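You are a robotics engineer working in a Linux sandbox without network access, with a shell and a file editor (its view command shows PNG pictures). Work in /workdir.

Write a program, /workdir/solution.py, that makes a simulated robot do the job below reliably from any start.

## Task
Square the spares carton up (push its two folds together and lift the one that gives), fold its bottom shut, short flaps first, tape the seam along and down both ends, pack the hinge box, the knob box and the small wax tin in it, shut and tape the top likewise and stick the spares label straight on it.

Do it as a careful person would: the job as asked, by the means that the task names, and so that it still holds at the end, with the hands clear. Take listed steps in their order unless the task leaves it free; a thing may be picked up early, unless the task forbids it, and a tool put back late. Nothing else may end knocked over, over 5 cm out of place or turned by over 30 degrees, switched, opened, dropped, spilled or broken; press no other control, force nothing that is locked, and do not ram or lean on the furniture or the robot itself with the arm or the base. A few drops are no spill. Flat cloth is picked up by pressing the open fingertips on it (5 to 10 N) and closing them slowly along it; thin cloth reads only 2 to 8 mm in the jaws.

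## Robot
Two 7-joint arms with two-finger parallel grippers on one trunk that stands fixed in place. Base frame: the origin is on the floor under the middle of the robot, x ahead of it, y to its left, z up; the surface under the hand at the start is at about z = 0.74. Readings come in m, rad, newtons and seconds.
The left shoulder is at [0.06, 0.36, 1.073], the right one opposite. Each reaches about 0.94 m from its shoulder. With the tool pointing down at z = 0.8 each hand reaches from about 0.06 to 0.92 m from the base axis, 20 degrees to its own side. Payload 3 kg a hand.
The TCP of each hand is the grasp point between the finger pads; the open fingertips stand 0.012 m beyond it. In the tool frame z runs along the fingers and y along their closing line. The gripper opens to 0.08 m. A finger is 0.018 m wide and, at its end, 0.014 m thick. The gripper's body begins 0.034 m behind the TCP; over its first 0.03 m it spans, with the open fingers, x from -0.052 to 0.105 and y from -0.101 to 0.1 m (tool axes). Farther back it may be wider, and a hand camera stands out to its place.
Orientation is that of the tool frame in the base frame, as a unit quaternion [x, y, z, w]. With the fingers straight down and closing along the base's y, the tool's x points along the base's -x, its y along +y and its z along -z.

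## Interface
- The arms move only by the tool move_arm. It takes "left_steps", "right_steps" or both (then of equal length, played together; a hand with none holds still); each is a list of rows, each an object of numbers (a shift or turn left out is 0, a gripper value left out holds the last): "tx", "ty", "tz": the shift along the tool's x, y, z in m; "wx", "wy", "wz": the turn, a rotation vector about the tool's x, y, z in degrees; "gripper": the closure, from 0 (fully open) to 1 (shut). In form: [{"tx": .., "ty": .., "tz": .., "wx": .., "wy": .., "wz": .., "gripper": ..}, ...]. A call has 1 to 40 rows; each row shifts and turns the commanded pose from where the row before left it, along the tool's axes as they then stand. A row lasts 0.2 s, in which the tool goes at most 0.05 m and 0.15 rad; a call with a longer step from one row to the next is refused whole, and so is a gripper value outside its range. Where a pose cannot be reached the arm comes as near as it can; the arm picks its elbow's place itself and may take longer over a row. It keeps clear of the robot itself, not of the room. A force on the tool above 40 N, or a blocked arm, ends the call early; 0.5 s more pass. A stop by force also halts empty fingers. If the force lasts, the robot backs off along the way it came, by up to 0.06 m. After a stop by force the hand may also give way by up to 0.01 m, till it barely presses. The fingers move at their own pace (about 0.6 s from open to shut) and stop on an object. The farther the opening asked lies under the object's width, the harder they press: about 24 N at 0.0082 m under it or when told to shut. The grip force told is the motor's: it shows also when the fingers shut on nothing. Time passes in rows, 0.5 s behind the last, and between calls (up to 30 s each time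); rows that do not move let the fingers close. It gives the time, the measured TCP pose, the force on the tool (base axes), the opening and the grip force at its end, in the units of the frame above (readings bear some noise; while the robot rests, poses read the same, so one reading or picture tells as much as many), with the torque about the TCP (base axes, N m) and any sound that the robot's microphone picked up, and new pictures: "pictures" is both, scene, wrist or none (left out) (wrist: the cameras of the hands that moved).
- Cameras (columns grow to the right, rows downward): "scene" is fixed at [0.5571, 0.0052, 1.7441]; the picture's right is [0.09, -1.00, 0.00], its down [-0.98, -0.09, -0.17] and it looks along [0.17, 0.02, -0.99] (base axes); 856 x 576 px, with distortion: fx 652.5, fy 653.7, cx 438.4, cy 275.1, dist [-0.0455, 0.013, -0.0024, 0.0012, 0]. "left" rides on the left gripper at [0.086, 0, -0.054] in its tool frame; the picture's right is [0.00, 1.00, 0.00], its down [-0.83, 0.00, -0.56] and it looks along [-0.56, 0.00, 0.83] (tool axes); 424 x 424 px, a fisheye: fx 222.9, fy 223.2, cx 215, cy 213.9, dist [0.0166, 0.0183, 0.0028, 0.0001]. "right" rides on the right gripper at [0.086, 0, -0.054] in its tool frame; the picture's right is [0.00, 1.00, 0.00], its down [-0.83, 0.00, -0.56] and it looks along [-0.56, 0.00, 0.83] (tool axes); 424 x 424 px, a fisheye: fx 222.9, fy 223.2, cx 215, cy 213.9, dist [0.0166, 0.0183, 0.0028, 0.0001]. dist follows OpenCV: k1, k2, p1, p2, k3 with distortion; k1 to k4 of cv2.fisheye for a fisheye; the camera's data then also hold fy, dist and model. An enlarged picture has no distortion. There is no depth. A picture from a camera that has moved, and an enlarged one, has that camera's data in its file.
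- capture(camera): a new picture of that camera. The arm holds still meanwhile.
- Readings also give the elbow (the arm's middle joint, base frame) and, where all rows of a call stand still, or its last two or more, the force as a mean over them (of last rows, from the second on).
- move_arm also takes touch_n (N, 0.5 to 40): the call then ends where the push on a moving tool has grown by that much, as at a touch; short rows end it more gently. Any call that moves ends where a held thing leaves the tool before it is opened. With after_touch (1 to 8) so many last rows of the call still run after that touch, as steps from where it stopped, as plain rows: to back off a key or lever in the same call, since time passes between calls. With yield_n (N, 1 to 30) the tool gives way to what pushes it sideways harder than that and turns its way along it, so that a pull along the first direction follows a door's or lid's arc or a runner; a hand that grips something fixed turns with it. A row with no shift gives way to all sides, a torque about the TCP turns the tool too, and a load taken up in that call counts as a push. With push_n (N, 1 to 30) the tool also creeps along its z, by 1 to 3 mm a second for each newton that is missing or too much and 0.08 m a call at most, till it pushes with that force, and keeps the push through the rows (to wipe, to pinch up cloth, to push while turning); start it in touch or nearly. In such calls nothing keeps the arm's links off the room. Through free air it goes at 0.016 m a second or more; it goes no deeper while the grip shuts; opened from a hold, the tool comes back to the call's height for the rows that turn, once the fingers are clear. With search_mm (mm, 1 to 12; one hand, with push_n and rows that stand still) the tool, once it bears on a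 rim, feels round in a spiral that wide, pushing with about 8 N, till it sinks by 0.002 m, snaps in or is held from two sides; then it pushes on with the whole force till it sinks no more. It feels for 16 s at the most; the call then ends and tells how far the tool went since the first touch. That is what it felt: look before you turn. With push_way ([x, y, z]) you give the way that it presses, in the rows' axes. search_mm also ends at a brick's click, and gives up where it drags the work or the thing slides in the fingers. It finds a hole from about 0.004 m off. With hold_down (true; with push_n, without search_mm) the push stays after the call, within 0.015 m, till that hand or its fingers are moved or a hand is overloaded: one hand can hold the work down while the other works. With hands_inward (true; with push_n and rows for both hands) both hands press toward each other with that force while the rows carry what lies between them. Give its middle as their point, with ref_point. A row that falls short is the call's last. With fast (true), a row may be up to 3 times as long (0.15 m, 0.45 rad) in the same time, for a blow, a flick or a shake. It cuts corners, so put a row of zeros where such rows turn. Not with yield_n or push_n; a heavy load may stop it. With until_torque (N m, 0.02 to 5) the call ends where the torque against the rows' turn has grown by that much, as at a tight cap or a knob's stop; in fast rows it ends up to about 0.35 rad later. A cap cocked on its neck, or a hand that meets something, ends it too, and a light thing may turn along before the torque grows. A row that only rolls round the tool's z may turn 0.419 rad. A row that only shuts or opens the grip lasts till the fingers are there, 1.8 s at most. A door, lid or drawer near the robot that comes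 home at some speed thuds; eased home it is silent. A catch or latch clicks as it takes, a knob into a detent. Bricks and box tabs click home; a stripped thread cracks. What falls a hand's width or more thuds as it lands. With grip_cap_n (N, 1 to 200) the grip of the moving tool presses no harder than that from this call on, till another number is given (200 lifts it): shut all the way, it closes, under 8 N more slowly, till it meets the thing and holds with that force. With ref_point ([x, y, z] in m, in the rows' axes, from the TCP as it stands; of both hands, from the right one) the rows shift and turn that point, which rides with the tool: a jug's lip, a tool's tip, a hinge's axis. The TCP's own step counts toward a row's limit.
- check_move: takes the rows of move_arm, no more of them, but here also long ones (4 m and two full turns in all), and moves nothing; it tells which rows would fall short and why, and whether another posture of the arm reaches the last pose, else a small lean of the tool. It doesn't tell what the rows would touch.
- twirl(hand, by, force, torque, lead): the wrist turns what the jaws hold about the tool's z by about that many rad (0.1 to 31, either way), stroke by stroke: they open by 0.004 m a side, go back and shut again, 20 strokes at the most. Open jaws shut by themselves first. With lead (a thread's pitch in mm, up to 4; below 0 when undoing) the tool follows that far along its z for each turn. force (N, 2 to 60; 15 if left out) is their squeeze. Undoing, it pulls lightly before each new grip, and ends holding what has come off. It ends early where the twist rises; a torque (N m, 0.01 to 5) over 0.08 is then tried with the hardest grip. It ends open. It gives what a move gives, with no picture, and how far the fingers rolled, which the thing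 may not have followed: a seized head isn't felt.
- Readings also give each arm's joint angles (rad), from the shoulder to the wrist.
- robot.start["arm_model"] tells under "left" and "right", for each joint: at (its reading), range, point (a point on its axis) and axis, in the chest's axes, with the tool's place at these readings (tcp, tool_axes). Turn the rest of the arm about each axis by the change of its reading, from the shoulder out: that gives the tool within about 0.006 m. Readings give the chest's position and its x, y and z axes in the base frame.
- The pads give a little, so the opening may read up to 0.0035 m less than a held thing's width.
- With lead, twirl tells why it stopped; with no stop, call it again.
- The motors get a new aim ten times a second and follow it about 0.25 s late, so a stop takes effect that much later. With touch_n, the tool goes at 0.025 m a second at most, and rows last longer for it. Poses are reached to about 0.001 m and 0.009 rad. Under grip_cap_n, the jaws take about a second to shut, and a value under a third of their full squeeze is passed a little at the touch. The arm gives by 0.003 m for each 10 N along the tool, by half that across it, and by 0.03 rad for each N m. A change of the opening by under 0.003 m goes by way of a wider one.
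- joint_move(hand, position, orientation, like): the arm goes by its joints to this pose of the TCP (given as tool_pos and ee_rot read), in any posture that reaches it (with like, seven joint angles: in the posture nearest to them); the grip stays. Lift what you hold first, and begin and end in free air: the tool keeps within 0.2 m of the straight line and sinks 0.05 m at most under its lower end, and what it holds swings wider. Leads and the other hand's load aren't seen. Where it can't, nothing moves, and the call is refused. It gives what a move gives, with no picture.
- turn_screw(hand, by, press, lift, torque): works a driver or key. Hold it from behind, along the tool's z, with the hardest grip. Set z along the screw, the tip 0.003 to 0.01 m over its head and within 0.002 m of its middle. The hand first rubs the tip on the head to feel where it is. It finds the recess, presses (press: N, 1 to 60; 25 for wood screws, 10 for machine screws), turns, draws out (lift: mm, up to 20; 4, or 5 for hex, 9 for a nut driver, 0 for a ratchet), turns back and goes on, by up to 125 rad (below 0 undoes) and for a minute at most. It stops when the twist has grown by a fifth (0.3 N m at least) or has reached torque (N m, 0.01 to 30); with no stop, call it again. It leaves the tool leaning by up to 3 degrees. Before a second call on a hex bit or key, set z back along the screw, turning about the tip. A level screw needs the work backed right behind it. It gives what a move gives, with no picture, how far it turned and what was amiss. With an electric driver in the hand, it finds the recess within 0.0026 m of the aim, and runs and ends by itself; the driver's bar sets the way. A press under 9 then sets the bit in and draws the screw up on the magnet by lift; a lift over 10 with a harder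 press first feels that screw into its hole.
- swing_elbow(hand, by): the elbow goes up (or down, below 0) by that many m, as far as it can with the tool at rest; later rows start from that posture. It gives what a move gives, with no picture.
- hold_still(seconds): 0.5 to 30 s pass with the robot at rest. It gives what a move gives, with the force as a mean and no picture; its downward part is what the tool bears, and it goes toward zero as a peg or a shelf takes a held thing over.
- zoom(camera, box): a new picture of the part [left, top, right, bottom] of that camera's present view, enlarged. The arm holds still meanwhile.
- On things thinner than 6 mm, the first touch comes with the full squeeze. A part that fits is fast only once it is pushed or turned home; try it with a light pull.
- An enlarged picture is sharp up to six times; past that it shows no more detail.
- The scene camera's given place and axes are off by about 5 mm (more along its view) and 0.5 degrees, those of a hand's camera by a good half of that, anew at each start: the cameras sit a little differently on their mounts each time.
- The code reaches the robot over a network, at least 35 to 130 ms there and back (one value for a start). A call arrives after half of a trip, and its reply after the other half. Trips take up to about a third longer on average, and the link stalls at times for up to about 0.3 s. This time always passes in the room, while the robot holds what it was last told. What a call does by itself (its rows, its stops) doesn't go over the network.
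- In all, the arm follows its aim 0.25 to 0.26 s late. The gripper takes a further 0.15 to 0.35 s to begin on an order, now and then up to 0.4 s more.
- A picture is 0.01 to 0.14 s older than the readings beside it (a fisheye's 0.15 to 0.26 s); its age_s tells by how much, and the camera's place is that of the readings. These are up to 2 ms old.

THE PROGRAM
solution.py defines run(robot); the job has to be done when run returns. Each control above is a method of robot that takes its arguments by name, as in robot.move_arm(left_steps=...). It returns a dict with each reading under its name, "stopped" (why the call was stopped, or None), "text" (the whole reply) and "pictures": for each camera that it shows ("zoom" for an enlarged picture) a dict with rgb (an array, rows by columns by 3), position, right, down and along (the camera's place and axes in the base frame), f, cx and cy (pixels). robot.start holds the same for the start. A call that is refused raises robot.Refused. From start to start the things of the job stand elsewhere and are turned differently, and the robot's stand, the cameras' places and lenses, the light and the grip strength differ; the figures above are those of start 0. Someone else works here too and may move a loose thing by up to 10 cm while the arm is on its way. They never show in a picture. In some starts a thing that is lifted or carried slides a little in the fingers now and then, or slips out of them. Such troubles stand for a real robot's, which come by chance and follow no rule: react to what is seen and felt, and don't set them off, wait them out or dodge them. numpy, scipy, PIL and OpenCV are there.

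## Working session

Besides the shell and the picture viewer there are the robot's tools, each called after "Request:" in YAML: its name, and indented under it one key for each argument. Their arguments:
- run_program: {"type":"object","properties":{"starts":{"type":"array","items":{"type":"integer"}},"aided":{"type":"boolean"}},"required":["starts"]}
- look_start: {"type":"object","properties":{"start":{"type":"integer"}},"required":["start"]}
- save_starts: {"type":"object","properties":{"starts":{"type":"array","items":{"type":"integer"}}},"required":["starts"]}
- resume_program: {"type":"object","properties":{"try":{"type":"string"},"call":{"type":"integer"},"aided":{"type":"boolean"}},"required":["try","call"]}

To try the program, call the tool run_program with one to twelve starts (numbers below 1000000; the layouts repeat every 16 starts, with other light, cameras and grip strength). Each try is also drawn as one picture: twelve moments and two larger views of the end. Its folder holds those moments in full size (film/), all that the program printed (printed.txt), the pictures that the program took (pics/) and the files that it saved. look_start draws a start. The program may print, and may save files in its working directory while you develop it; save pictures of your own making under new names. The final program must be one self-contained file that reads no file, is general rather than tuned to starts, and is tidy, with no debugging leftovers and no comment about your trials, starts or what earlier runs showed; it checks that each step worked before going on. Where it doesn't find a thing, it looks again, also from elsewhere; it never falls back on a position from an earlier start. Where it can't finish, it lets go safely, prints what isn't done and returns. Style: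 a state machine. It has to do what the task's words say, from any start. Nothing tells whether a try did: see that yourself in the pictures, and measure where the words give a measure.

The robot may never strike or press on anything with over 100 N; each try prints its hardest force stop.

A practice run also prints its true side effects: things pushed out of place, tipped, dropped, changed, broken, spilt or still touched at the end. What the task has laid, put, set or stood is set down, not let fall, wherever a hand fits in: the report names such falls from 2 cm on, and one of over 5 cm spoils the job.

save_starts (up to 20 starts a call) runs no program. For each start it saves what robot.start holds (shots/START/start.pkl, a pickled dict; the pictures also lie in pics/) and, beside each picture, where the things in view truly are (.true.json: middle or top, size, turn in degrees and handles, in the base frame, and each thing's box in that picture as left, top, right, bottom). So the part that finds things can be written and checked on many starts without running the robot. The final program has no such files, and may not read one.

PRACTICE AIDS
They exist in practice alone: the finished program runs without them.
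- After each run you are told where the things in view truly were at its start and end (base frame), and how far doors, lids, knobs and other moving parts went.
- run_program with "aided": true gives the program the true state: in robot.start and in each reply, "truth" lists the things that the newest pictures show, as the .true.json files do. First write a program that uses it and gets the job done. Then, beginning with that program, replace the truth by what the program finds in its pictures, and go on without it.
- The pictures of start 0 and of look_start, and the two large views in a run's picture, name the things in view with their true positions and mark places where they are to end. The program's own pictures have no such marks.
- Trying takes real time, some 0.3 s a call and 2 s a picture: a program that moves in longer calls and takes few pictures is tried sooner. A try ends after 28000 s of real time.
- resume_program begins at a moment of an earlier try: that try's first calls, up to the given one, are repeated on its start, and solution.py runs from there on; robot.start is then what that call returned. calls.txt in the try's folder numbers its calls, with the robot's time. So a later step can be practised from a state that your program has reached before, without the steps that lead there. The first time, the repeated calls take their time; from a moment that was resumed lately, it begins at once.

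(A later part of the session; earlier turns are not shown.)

```bash
cd /workdir; ls; ls runs | tail -20; wc -l src/*.py
```

```text
dev
pics
runs
shots
solution.py
src
start0
tab.py
043_start0
044_start0
045_start228
045_start243
045_start249
045_start252
045_start254
045_start255
046_start228
047_start256
047_start257
047_start258
047_start261
047_start262
047_start263
047_start264
047_start266
048_start228
048_start256
048_start258
  257 src/p1.py
  318 src/p2.py
  960 src/p3.py
 1535 total
```

```bash
cd /workdir; cat src/p1.py
```

```text
"""Erects, tapes, packs, shuts and labels the spares carton.

The file has four parts: poses, the arms, sight (outlines of simple solids are fitted to the pictures of
the two hand cameras) and the job itself, a state machine. Lengths are in metres and angles in degrees.
"""
from collections import Counter
from contextlib import suppress
from dataclasses import dataclass, replace
from functools import partial
from itertools import product

import cv2
import numpy as np
from scipy.spatial.transform import Rotation

X, Y, Z = np.eye(3)
SIDE = {"left": 1, "right": -1}
TABLE = 0.74

# The hand, in its tool frame.
OPEN = 0.08
FINGERTIP = 0.012
FINGER_HALF_WIDTH = 0.009
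FINGER_THICKNESS = 0.014
CAMERA = np.array([0.086, 0.0, -0.054])
GIVE = 0.0005  # metres by which the arm gives way for each newton


class Setback(Exception):
    """A step did not turn out as it should."""


# ---------------------------------------------------------------------------------------------- poses

def sin(degrees):
    return np.sin(np.radians(degrees))


def cos(degrees):
    return np.cos(np.radians(degrees))


def wrap(degrees, period=360):
    return (degrees + period / 2) % period - period / 2


def unit(vector):
    return np.asarray(vector, float) / np.linalg.norm(vector)


def heading(vector):
    return np.degrees(np.arctan2(vector[1], vector[0]))


def rot(axis, degrees):
    return Rotation.from_rotvec(unit(axis) * np.radians(degrees)).as_matrix()


def pose(position, rotation=np.eye(3)):
    matrix = np.eye(4)
    matrix[:3, :3], matrix[:3, 3] = rotation, position
    return matrix


def standing(x, y, yaw, z=TABLE):
    """The frame of a thing that stands level."""
    return pose([x, y, z], rot(Z, yaw))


def axes(z, x):
    """The rotation with this z axis whose x axis lies as near as it can to the one given."""
    y = unit(np.cross(z, x))
    return np.column_stack([np.cross(y, unit(z)), y, unit(z)])


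def down(yaw):
    """Fingers straight down; at yaw 0 the hand's camera is on the robot's side."""
    return rot(Z, yaw) @ axes(-Z, -X)


def carry(frame, points):
    """Points given in a frame, in the axes that the frame is given in."""
    return np.asarray(points, float) @ frame[:3, :3].T + frame[:3, 3]


def shifted(frame, by):
    return pose(frame[:3, 3] + by, frame[:3, :3])


def raised(frame, by):
    return shifted(frame, by * Z)


def backed(frame, by):
    """A hand pose drawn back along the fingers."""
    return shifted(frame, -by * frame[:3, 2])


def touching(point, rotation, across=0.0, along=0.0):
    """The hand pose that puts a spot on the fingers' ends (its tool x and y) at a point."""
    return pose(np.asarray(point) - rotation @ [across, along, FINGERTIP], rotation)


def between(start, end):
    """Shift and rotation vector (rad) from one pose to another, in the first one's axes."""
    step = np.linalg.inv(start) @ end
    return step[:3, 3], Rotation.from_matrix(step[:3, :3]).as_rotvec()


def blend(start, end, share):
    shift, turn = between(start, end)
    return start @ pose(share * shift, Rotation.from_rotvec(share * turn).as_matrix())


# ----------------------------------------------------------------------------------------------- arms

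class Arms:
    """Moves the hands through poses given in the base frame and keeps the newest readings."""

    def __init__(self, robot):
        self.robot = robot
        self.reply = robot.start
        self.aim = {hand: self.at(hand) for hand in SIDE}
        self.load = {hand: 0.0 for hand in SIDE}
        self.sounds = ""

    def at(self, hand):
        return pose(self.reply[f"{hand}_tool_pos"], Rotation.from_quat(self.reply[f"{hand}_ee_rot"]).as_matrix())

    def force(self, hand):
        """What pushes on the hand, apart from the weight of its load."""
        return np.array(self.reply[f"{hand}_ft_force"]) + self.load[hand] * Z

    def width(self, hand):
        return self.reply[f"{hand}_grip_width"]

    def shoulder(self, hand):
        return np.array(self.reply["chest position"]) + [0.06, 0.36 * SIDE[hand], 0]

    def wrist(self, hand, target):
        """Where the wrist is for a hand pose, from the shoulder."""
        return backed(target, 0.21)[:3, 3] - self.shoulder(hand)

    def twist(self, hand, target):
        """How far the last joint is turned for a pose with the fingers roughly down, outward being positive."""
        return wrap(SIDE[hand] * (heading(-target[:3, 0]) - heading(self.wrist(hand, target))) + 45) - 45

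    def reaches(self, hand, target, spare=0.0):
        """Whether the arm is long enough for a pose and its last joint turns far enough."""
        wrist = self.wrist(hand, target)
        axial = wrist @ target[:3, 2]
        radial = np.linalg.norm(wrist - axial * target[:3, 2])
        return np.hypot(axial, radial - 0.088) < 0.705 - spare and -200 < self.twist(hand, target) < 105

    def wound(self, hand, way):
        """A way from the hand's aim, with half-way poses where the short way round would pass the wrist's stop."""
        poses = []
        for start, end in zip([self.aim[hand], *way], way):
            first, last = (heading(self.wrist(hand, at)) + SIDE[hand] * self.twist(hand, at) for at in (start, end))
            if abs(last - first) > 150 and max(start[2, 2], end[2, 2]) < -0.45:
                poses.append(pose(blend(start, end, 0.4)[:3, 3], down((first + last) / 2)))
            poses.append(end)
        return poses

    def move(self, left=None, right=None, step=0.04, turn=0.13, width=None, **options):
        """Takes one hand or both through poses, by at most `step` m and `turn` rad a row.

        Returns whether a touch (option touch_n) ended the move. Any other stop is a setback.
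        """
        ways = {hand: way for hand, way in (("left", left), ("right", right)) if way is not None}
        widths = width if isinstance(width, dict) else {hand: width for hand in ways}
        for hand, way in ways.items():
            if np.linalg.norm(self.force(hand)) < 1.6:
                self.aim[hand] = self.at(hand)
            ways[hand] = self.wound(hand, [way] if isinstance(way, np.ndarray) else list(way))
        rows = self.rows(ways, step, turn)
        for first in range(0, len(rows), 40):
            steps = {f"{hand}_steps": [] for hand in ways}
            for row, hand in product(rows[first:first + 40], ways):
                shift, spin = between(self.aim[hand], row[hand])
                values = map(float, [*shift, *np.degrees(spin)])
                steps[f"{hand}_steps"].append(dict(zip(("tx", "ty", "tz", "wx", "wy", "wz"), values)))
                self.aim[hand] = row[hand]
            for hand in ways:
                if widths.get(hand) is not None:
                    steps[f"{hand}_steps"][0]["gripper"] = self.closure(widths[hand])
            if self.play(steps, options):
                return True
            self.check_arrival(ways)
        return False

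    def rows(self, ways, step, turn):
        """Cuts the hands' ways into rows that keep in time with each other and begin and end gently."""
        legs = max(map(len, ways.values()))
        ways = {hand: [self.aim[hand]] + way + way[-1:] * (legs - len(way)) for hand, way in ways.items()}
        lengths = [max(np.linalg.norm(part) / most + 1e-6 for way in ways.values()
                       for part, most in zip(between(way[leg], way[leg + 1]), (step, turn))) for leg in range(legs)]
        total = sum(lengths)
        pace = [0.6] + [1.0] * int(np.ceil(max(total - 1.3, 0))) + [0.5, 0.2] if total > 0.3 else [1.0]
        progress = np.interp(np.cumsum(pace) / sum(pace) * total, np.cumsum([0] + lengths), range(legs + 1))
        return [{hand: blend(way[leg], way[leg + 1], reached - leg) for hand, way in ways.items()}
                for reached in progress for leg in [min(int(reached), legs - 1)]]

    def play(self, steps, options):
        self.reply = self.robot.move_arm(**steps, **options)
        self.sounds += str(self.reply.get("heard") or "")
        stopped = self.reply["stopped"]
        if stopped:
            self.aim = {hand: self.at(hand) for hand in SIDE}
            if "touch_n" not in options or "as much as" not in stopped:
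                raise Setback(f"the arm {stopped}")
        return bool(stopped)

    def check_arrival(self, hands):
        for hand in hands:
            shift, turn = map(np.linalg.norm, between(self.at(hand), self.aim[hand]))
            shift -= 0.0008 * np.linalg.norm(self.force(hand))
            if shift > 0.006 or turn > 0.07:
                self.aim[hand] = self.at(hand)
            if shift > 0.025 or turn > 0.25:
                raise Setback(f"the {hand} hand fell short of its aim")

    @staticmethod
    def closure(width):
        return float(np.clip(1 - width / OPEN, 0, 1))

    def grip(self, hand, width, **options):
        """Sends the fingers to an opening and returns the one that they reach."""
        self.play({f"{hand}_steps": [{"gripper": self.closure(width)}]}, options)
        return self.width(hand)

    def rest(self, *hands, **options):
        """Holds still for a steady reading."""
        self.play({f"{hand}_steps": [{}, {}] for hand in hands}, options)

    def lift_elbow(self, hand):
        """Over many moves the elbow creeps out toward the side wall; in free air, this brings it back on top."""
        joints = list(self.reply[f"{hand}_joint angles"])
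        if abs(joints[2]) > 0.25:
            joints[0], joints[2] = joints[0] + joints[2] * np.cos(joints[1]), 0.0
            self.reply = self.robot.joint_move(hand=hand, position=list(self.reply[f"{hand}_tool_pos"]),
                                               orientation=list(self.reply[f"{hand}_ee_rot"]), like=joints)
            self.aim[hand] = self.at(hand)

    def push(self, hand, direction, newtons, seconds=1.5, **options):
        """Creeps along a direction till the hand bears on something with this force."""
        way = [float(part) for part in self.aim[hand][:3, :3].T @ direction]
        self.play({f"{hand}_steps": [{}] * round(seconds / 0.2)}, dict(options, push_n=newtons, push_way=way))
        self.aim[hand] = shifted(self.at(hand), GIVE * newtons * direction)


def gaze(target, yaw, tilt, distance):
    """The hand pose whose camera has `target` in the middle of what the fingers leave free."""
    rotation = rot(Z, yaw) @ rot(Y, -tilt) @ down(0)
    return pose(np.asarray(target) - rotation @ (CAMERA + distance * np.array([-sin(14), 0, cos(14)])), rotation)
```

```bash
cd /workdir; sed -n 1,420p src/p3.py
```

```text
# ------------------------------------------------------------------------------- hand poses for the work

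STATION_X = 0.64
TRAVEL_Z = 1.07
GUN_WEIGHT = 4.1
GUN_ROLLER = np.array([0.141, -0.05, 0.029])
ROLLER_RADIUS = 0.012
TAPE_END = 0.047
HANDLE = 0.022
GUN_GRASP = pose([-0.036, -0.016, 0.029], down(0))


def aloft(hand_pose, height=TRAVEL_Z):
    """The same pose, raised to a height from which the hand can travel."""
    return raised(hand_pose, max(height - hand_pose[2, 3], 0))


def on_folds(flat, middle, left_rise, right_rise, squeeze, left_lean, right_lean):
    """Both hands, with their fingers' edges on the folds of a carton whose two lower walls rise in a V."""
    crease = np.array([0, middle, 0.004])
    left = crease + 2 * HALF_LENGTH * np.array([0, cos(left_rise), sin(left_rise)])
    right = crease + 2 * HALF_WIDTH * np.array([0, -cos(right_rise), sin(right_rise)])
    inward = squeeze * unit(right - left)
    return on_fold(flat, 1, left + inward, left_lean), on_fold(flat, -1, right - inward, right_lean)


def on_fold(flat, side, point, lean):
    return flat @ touching(point, rot(X, -side * lean) @ down(90 * side), across=FINGER_HALF_WIDTH)


def on_short_flap(carton, side, shear, fold, radius, off=0.0):
    """The open hand, leaning outward, with its inner finger on the outside of a short flap."""
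    along = -np.array([cos(shear), sin(shear), 0])
    out = side * np.cross(along, Z)
    point = (-side * HALF_LENGTH * X + carton.short_hinge * Z + 0.01 * side * along
             + radius * (cos(fold) * Z - sin(fold) * out) + (BOARD + off) * (cos(fold) * out + sin(fold) * Z))
    rotation = axes(-cos(35) * Z - sin(35) * out, along)
    return carton.frame @ touching(point, rotation, along=-np.sign(rotation[:, 1] @ out) * (OPEN / 2 + FINGER_THICKNESS))


def on_long_flap(carton, side, fold, radius, lean, off=0.0, inside=False):
    """The half open hand, leaning outward, with both fingers on one face of a long flap."""
    out = side * Y
    normal = (-1 if inside else 1) * (cos(fold) * out + sin(fold) * Z)
    point = (HALF_WIDTH * out + carton.long_hinge * Z + radius * (cos(fold) * Z - sin(fold) * out)
             + (off if inside else off + BOARD) * normal)
    rotation = axes(-cos(lean) * Z - sin(lean) * out, out)
    return carton.frame @ touching(point, rotation, across=-FINGER_HALF_WIDTH * np.sign(rotation[:, 0] @ normal))


def on_front_edge(carton, fold, radius):
    """The fingers' ends on the front flap's free edge: pushed there, the carton does not slide away."""
    point = np.array([0, -HALF_WIDTH, carton.long_hinge]) + rot(X, -fold) @ [0, -0.002, radius]
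    return carton.frame @ touching(point, axes(sin(32) * Y - cos(32) * Z, -Y))


def on_front_corner(carton, fold, width):
    """One finger on the front flap; as the flap shuts, the other comes to lie against the wall under it."""
    hinge = np.array([0, -HALF_WIDTH - BOARD / 2, carton.long_hinge])
    point = hinge + rot(X, -fold) @ [0, -BOARD / 2, width * cos(42) - BOARD]
    return carton.frame @ touching(point, rot(X, 42) @ down(0), along=width / 2)


def with_gun(carton, roller, x, height, slope, y):
    """The hand that holds the gun's roller at a point over the seam, the gun sloping down away from the robot."""
    forward, up = cos(slope) * X - sin(slope) * Z, sin(slope) * X + cos(slope) * Z
    rotation = np.column_stack([forward, up, np.cross(forward, up)])
    return carton.frame @ pose([x, y, carton.top + height] - rotation @ roller, rotation) @ GUN_GRASP


def on_long_walls(carton, height, roll, slope, gap):
    """Both open hands, pointing at each other, with their fingers' ends on the two long walls."""
    reach = HALF_WIDTH + BOARD + gap + FINGER_HALF_WIDTH * abs(sin(slope))
    height += FINGER_HALF_WIDTH * (1 - cos(slope))
    return tuple(carton.frame @ touching([0, side * reach, height],
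                                         rot(Y, roll) @ rot(X, side * slope) @ axes(-side * Y, Z)) for side in (1, -1))


def in_carton(carton, x, height, roll):
    """The hand, which only just fits, inside the carton; a roll swings its fingers toward the near end."""
    return carton.frame @ pose([x - 0.068 * sin(roll), -0.025, height], rot(Y, roll) @ down(-90))


def pinching(frame, x, height, pitch, width=0.0):
    """The hand that slopes down along a frame's x, with the inner edge of its lower fingertip at a point."""
    rotation = axes(cos(pitch) * X - sin(pitch) * Z, -Y)
    return frame @ touching([x, 0, height], rotation, along=-np.sign(rotation[2, 1]) * width / 2)


# -------------------------------------------------------------------------------------------- the job

class Job:
    """The state machine. Each state does one step, checks it and returns the state that follows."""

    MOST_TRIES = 5
    MOST_VISITS = 25

    def __init__(self, robot):
        self.arms = Arms(robot)
        self.visits, self.setbacks = Counter(), Counter()
        self.mounts = {hand: np.zeros(6) for hand in SIDE}
        self.places = {}
        self.held = {}
        self.carton = None
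        self.prospect = None
        self.roller = GUN_ROLLER
        self.gun_home = None
        self.station_y = None
        self.unpacked = list(ITEMS)
        self.undone = ["square the carton up", "fold the bottom shut", "tape the bottom", "pack the carton",
                       "fold the top shut", "tape the top", "stick the label on"]

    def run(self):
        state = self.survey
        while state:
            state = self.step(state)
        print(f"Not done: {', '.join(self.undone)}." if self.undone else "The carton is packed, shut and labelled.")

    def step(self, state):
        """Runs a state and returns the next one. A setback leads to take_stock, unless it keeps coming back."""
        stage = state.__name__, len(self.undone)
        self.visits[stage] += 1
        try:
            return state() if self.visits[stage] <= self.MOST_VISITS else None
        except (Setback, self.arms.robot.Refused) as setback:
            print(f"{state.__name__}: {setback}")
            self.setbacks[stage] += 1
            self.let_go()
            return self.take_stock if self.setbacks[stage] < self.MOST_TRIES else None

    def tick_off(self, step):
        if step in self.undone:
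            self.undone.remove(step)

    def is_done(self, step):
        return step not in self.undone

    @property
    def face(self):
        """Which face of the carton is uppermost."""
        return "top" if self.carton.posture == "upright" else "bottom"

    def let_go(self):
        """Takes both hands up out of the work and sets down what they hold; a hand that steadies the carton is last."""
        for hand in ("right", "left"):
            try:
                thing, _ = self.held.get(hand, (None, None))
                if thing and self.arms.width(hand) < 0.015:
                    self.note_loss(hand, thing)
                elif thing is GUN:
                    self.put_gun_back()
                elif not thing and 0.001 < self.arms.width(hand) < 0.01:
                    self.arms.grip(hand, 0.03)
                self.arms.move(**{hand: aloft(self.arms.at(hand))}, step=0.02)
                if hand in self.held:
                    self.set_down(hand, self.places[thing])
            except (Setback, self.arms.robot.Refused) as setback:
                print(f"while letting go: {setback}")

    def note_loss(self, hand, thing):
        """A gun that has slipped out has to go back to its place; an item that fell into the carton stays there."""
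        self.forget(hand)
        if thing is GUN and self.gun_home is None:
            self.gun_home = self.places[GUN]
        if thing in self.unpacked and self.carton and self.carton.is_under(self.arms.at(hand)[:3, 3]):
            self.unpacked.remove(thing)

    def both(self, pairs, **options):
        """Moves the two hands together through (left, right) pairs of poses."""
        left, right = zip(*pairs)
        return self.arms.move(left, right, **options)

    # Looking.

    def views(self, width=None, **ways):
        """Takes hands to places and a picture from each."""
        self.arms.move(**ways, width=width)
        self.arms.rest(*ways, pictures="wrist")
        pictures = self.arms.reply["pictures"]
        return [View(hand, pictures[hand], self.mounts[hand], self.arms.width(hand)) for hand in ways]

    def table_views(self):
        """Ever new views of the whole table."""
        for x, y, yaw in ((0.72, 0.26, 0), (0.78, 0.42, -25), (0.78, 0.13, 0)):
            yield self.views(**{hand: [aloft(self.arms.at(hand)), gaze([x, y * side, TABLE], yaw * side, 12, 0.47)]
                                for hand, side in SIDE.items()})

    def locate(self, thing, views):
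        """Looks for a thing in some views, first where it was, and notes its place. Returns whether it was seen."""
        place, score = thing.fit(views, self.places[thing]) if thing in self.places else (None, 0)
        if score < 0.65:
            place, score = best([thing.search(views), (place, score)])
        if thing in ITEMS and not self.carton and FLAT in self.places and FLAT.gap(self.places[FLAT], place) == 0:
            place, score = thing.fit(views, [*place[:3], TABLE + FLAT.size[2]])
        if score > 0.45:
            self.places[thing] = place
        return score > 0.45

    def find(self, things):
        """Searches the table for things, from more places if need be. Returns the first views."""
        first = None
        for views in self.table_views():
            first = first or views
            things = [thing for thing in things if not self.locate(thing, views)]
            if not things:
                return first
        raise Setback(f"the {things[0].name} is not to be seen")

    def close_in(self, hand, thing, look_from, width):
        """Looks at a thing from close by till it is seen to lie where the hand is aimed."""
        for _ in range(4):
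            expected = self.places[thing]
            spot = look_from(expected)
            way = [aloft(spot, min(self.arms.at(hand)[2, 3], TRAVEL_Z)), spot]
            if not self.locate(thing, self.views(**{hand: way}, width=width)):
                break
            if np.linalg.norm(self.places[thing][:2] - expected[:2]) < 0.012:
                return self.places[thing]
        raise Setback(f"the {thing.name} is not where it was")

    def inspect(self):
        """Looks at the opened carton with both cameras and sees whether it is as in prospect or still as it was."""
        guesses = [guess for guess in (self.prospect, self.carton) if guess]
        middle = [guesses[0].x, guesses[0].y, TABLE + 0.7 * guesses[0].long_hinge]
        for swing in (60, 35):
            views = self.views(**{hand: [aloft(self.arms.at(hand)), gaze(middle, -swing * side, 27, 0.42)]
                                  for hand, side in SIDE.items()})
            for hand in SIDE:
                self.arms.lift_elbow(hand)
            carton, score = best(guess.fit(views) for guess in guesses)
            for guess, x, y in product(guesses, (0, -0.06, 0.06), (0, -0.06, 0.06)):
                if score < 0.65:
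                    carton, score = best([(carton, score), replace(guess, x=guess.x + x, y=guess.y + y).fit(views)])
            moved = (replace(guess, x=carton.x, y=carton.y, yaw=carton.yaw) for guess in guesses)
            carton, score = best([(carton, score), *(guess.fit(views) for guess in moved)])
            # Shut and bottom up, it has the outline of an open one that is upright: the tape tells them apart.
            if carton.posture == "inverted" and self.is_done("tape the bottom") and carton.taped(views) < 0.5:
                carton, score = Carton("upright", carton.x, carton.y, carton.yaw).fit(views)
            if score > 0.5:
                self.carton, self.prospect = carton, None
                return views
        raise Setback("the carton is not as it should be")

    def look_inside(self):
        """Looks down into the open carton. Returns how far along the seam each item that is seen there lies."""
        frame, seen = self.carton.frame, {}
        views = self.views(left=in_carton(self.carton, 0, 0.21, 0))
        for item in ITEMS:
            place, score = best(item.fit(views, [*spot[:2], self.carton.yaw + 90, spot[2]])
                                for spot in carry(frame, block(np.linspace(-0.084, 0.084, 13), [-0.025], [2 * BOARD])))
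            if score > 0.6 and self.carton.is_under([*place[:2], 0]):
                seen[item] = carry(np.linalg.inv(frame), [*place[:2], 0])[0]
        self.unpacked = [item for item in self.unpacked if item not in seen]
        return seen

    # Handling loose things.

    def grasp_for(self, hand, item, place, most_lean=35):
        """The most upright grasp of an item that the arm reaches, or None."""
        centre = carry(standing(*place), [0, 0, item.size[2] - 0.004])
        away = heading(centre - self.arms.shoulder(hand))
        yaws = away + np.arange(0, 360, 30) if item is TIN else place[2] + np.array([0, 180])
        others = [other for other in self.unpacked if other is not item]
        for lean in range(0, most_lean + 1, 5):
            options = []
            for yaw in yaws:
                pitch, roll = lean * np.clip(2 * cos(away - yaw), -1, 1), min(lean, 12) * sin(away - yaw)
                grasp = pose(centre + 0.0001 * lean * Z, rot(Z, yaw) @ rot(Y, -pitch) @ rot(X, roll) @ down(0))
                if pitch <= 20 and self.arms.reaches(hand, grasp, 0.005):
                    fingers = carry(grasp, [[0, -0.045, 0], [0, 0.045, 0]])
                    room = min([0.025] + [other.gap(self.places[other], fingers).min() for other in others])
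                    options.append((room - 0.00002 * abs(wrap(yaw - away + 60 * SIDE[hand])), grasp))
            if options:
                return max(options, key=lambda option: option[0])[1]
        return None

    def pick_up(self, hand, thing, grasp_at, width):
        """Grasps a thing that is `width` wide and lifts it a little; `grasp_at` gives the grasp for its place."""
        def grasp_or_stop(place):
            if (grasp := grasp_at(place)) is None:
                raise Setback(f"the {thing.name} is out of reach")
            return grasp

        place = self.close_in(hand, thing, lambda place: backed(grasp_or_stop(place), 0.12), OPEN)
        grasp = grasp_or_stop(place)
        self.arms.move(**{hand: backed(grasp, 0.035)}, step=0.025, width=width + 0.022)
        if self.arms.move(**{hand: grasp}, step=0.01, touch_n=8):
            raise Setback(f"the fingers came down on something by the {thing.name}")
        if abs(self.arms.grip(hand, 0) - width) > 0.005:
            self.arms.grip(hand, OPEN)
            raise Setback(f"the fingers missed the {thing.name}")
        self.held[hand] = thing, np.linalg.inv(standing(*place)) @ self.arms.at(hand)
        self.arms.load[hand] = GUN_WEIGHT if thing is GUN else 1.3
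        self.arms.move(**{hand: raised(grasp, 0.06)}, step=0.012)
        if self.arms.width(hand) < width - 0.006:
            raise Setback(f"the {thing.name} slipped out")

    def forget(self, hand):
        self.held.pop(hand, None)
        self.arms.load[hand] = 0.0

    def release(self, hand):
        """Opens the fingers just enough to leave what they hold."""
        self.forget(hand)
        self.arms.grip(hand, self.arms.width(hand) + 0.016)

    def set_down(self, hand, place):
        thing, grasp = self.held[hand]
        target = standing(*place) @ grasp
        self.arms.move(**{hand: [aloft(target, self.arms.at(hand)[2, 3]), raised(target, 0.025)]}, step=0.03, turn=0.1)
        self.arms.move(**{hand: raised(target, -0.006)}, touch_n=1.5 + self.arms.load[hand] * 0.6)
        self.release(hand)
        self.places[thing] = place
        self.arms.move(**{hand: backed(self.arms.at(hand), 0.09)}, step=0.025)

    def room_at(self, item, place):
        """How far an item at a place, with fingers at its sides, would be from the other things."""
        rim = np.concatenate([item.rim(place), item.rim(place, -item.size[0], 0.04)])
        others = [(other, self.places[other]) for other in (*self.unpacked, FLAT) if other is not item]
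        return min(other.gap(where, rim).min() for other, where in others)

    def is_parked(self, item, place):
        """Whether an item is out of the way of the work and can be picked from straight above."""
        return (item.rim(place)[:, 1].min() > self.station_y + 0.24
                and FLAT.gap(self.places[FLAT], item.rim(place)).min() > 0.025
                and self.grasp_for("left", item, place, 5) is not None)

    def parking_place(self, item):
        """The roomiest place to the left of the work for the item that the left hand holds."""
        now, shoulder = self.places[item], self.arms.shoulder("left")
        options = []
        for x, y, turn in product(np.arange(0.57, 0.83, 0.025), np.arange(0.28, 0.46, 0.025), (0, 40, -40)):
            y += self.station_y
            place = np.array([x, y, now[2] + turn + heading([x, y] - shoulder[:2]) - heading(now[:2] - shoulder[:2]), TABLE])
            rim = item.rim(place)
            if rim[:, 0].min() > 0.53 and self.station_y + 0.25 < rim[:, 1].min() and rim[:, 1].max() < self.station_y + 0.49:
                cost = 0.02 * np.linalg.norm(place[:2] - now[:2]) + 0.00005 * abs(turn)
                options.append((cost - min(self.room_at(item, place), 0.045), place))
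        for _, place in sorted(options, key=lambda option: option[0]):
            if (self.arms.reaches("left", standing(*place) @ self.held["left"][1], 0.01) and self.is_parked(item, place)
                    and self.grasp_for("left", item, place + [0.01, 0, 0, 0], 0) is not None):
                return place
        raise Setback(f"there is no room for the {item.name}")

    def pull_nearer(self, item):
        """Slides an item that is too far off to be grasped toward the robot, with the fingertips on its lid."""
        hand = min(SIDE, key=lambda hand: np.linalg.norm(self.places[item][:2] - self.arms.shoulder(hand)[:2]))

        def contact(place):
            away = heading(place[:2] - self.arms.shoulder(hand)[:2])
            for forward, lean in product((0.006, -0.002, -0.01, -0.016), (30, 45)):
                spot = standing(*place[:2], away, place[3]) @ touching(
                    [forward, 0, item.size[2]], rot(Y, -lean) @ down(180), across=-FINGER_HALF_WIDTH)
                if self.arms.reaches(hand, spot):
                    return spot
            raise Setback(f"the {item.name} is out of reach")

        def merit(shift):
            graspable = self.grasp_for(hand, item, place + 0.8 * shift, 30) is not None
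            return graspable, min(self.room_at(item, place + shift), 0.01) - 0.05 * np.linalg.norm(shift)

        place = self.close_in(hand, item, lambda place: backed(contact(place), 0.12), OPEN)
        back = heading(self.arms.shoulder(hand)[:2] - place[:2])
        shift = max((length * np.array([cos(back + swerve), sin(back + swerve), 0, 0])
                     for length in (0.03, 0.045, 0.06, 0.08) for swerve in (0, 30, -30, 55, -55)), key=merit)
        spot = contact(place)
        self.arms.move(**{hand: raised(spot, 0.015)}, step=0.025, width=0)
        self.arms.move(**{hand: spot}, step=0.008)
        self.arms.push(hand, -Z, 7)
        self.arms.move(**{hand: shifted(self.arms.aim[hand], [*shift[:2], 0])}, step=0.008)
        self.arms.move(**{hand: backed(raised(self.arms.aim[hand], 0.02), 0.06)}, step=0.02)
        self.places[item] = place + shift
        if not self.locate(item, self.views(**{hand: backed(spot, 0.13)}, width=OPEN)):
            raise Setback(f"the {item.name} is not where it was")
        if np.linalg.norm((self.places[item] - place)[:2]) < 0.006:
            raise Setback(f"the {item.name} will not slide")

    # The states.

    def survey(self):
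        """Finds everything, learns from the flat carton how the cameras sit and chooses where to work."""
        views = self.find([FLAT, GUN, LABEL, *ITEMS])
        x, y = self.places[FLAT][:2]
        for reach, yaw, tilt in ((0.17, 70, -8), (0, -60, 27)):
            views += self.views(**{hand: gaze([x, y + reach * side, TABLE + 0.04], yaw * side, tilt, 0.42)
                                   for hand, side in SIDE.items()})
        numbers, score = fit(views, FLAT.colour, FLAT.model, [*self.places[FLAT], *np.zeros(12)],
                             [0.02, 0.02, 5, 0.0001] + ([0.002] * 3 + [0.004] * 3) * 2, (6, 4, 3, 3), aligning=True)
        if score < 0.55:
            raise Setback("the views of the flat carton do not agree")
        self.places[FLAT] = numbers[:4]
        for hand, mount in zip(SIDE, numbers[4:].reshape(2, 6)):
            self.mounts[hand][:] = mount
        roller = carry(standing(*self.places[GUN]), [[0.141, -0.05, 0], [0.037, 0.008, 0]])[:, 1] + [0.013, 0.054]
        feeder = carry(standing(*self.places[LABEL]), block((-0.06, 0.06), (-0.03, 0.085), [0]))[:, 1]
        self.station_y = max(roller.max() + 0.27, feeder.max() + 0.24, -0.05)
        return self.clear_space

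    def clear_space(self):
        """Brings the things to be packed to the left of the work and within easy reach, the nearest first."""
        waiting = [item for item in ITEMS if not self.is_parked(item, self.places[item])]
        if not waiting:
            return self.place_flat
        item = min(waiting, key=lambda item: self.places[item][0])
        hand = next((hand for hand in SIDE if self.grasp_for(hand, item, self.places[item]) is not None), None)
        self.stand_by(*SIDE)
        if hand is None:
            self.pull_nearer(item)
            return self.clear_space
        self.pick_up(hand, item, lambda place: self.grasp_for(hand, item, place), item.size[1])
        if hand == "left":
            self.set_down(hand, self.parking_place(item))
        else:
            x, y, _ = carry(standing(*self.places[FLAT]), [0, -0.03, 0])
            self.set_down(hand, np.array([x, y, self.places[item][2], TABLE + FLAT.size[2]]))
        return self.clear_space

    def stand_by(self, *hands):
        """Takes hands up and out of the way."""
        self.arms.move(**{hand: [aloft(self.arms.at(hand), TABLE + 0.2),
```

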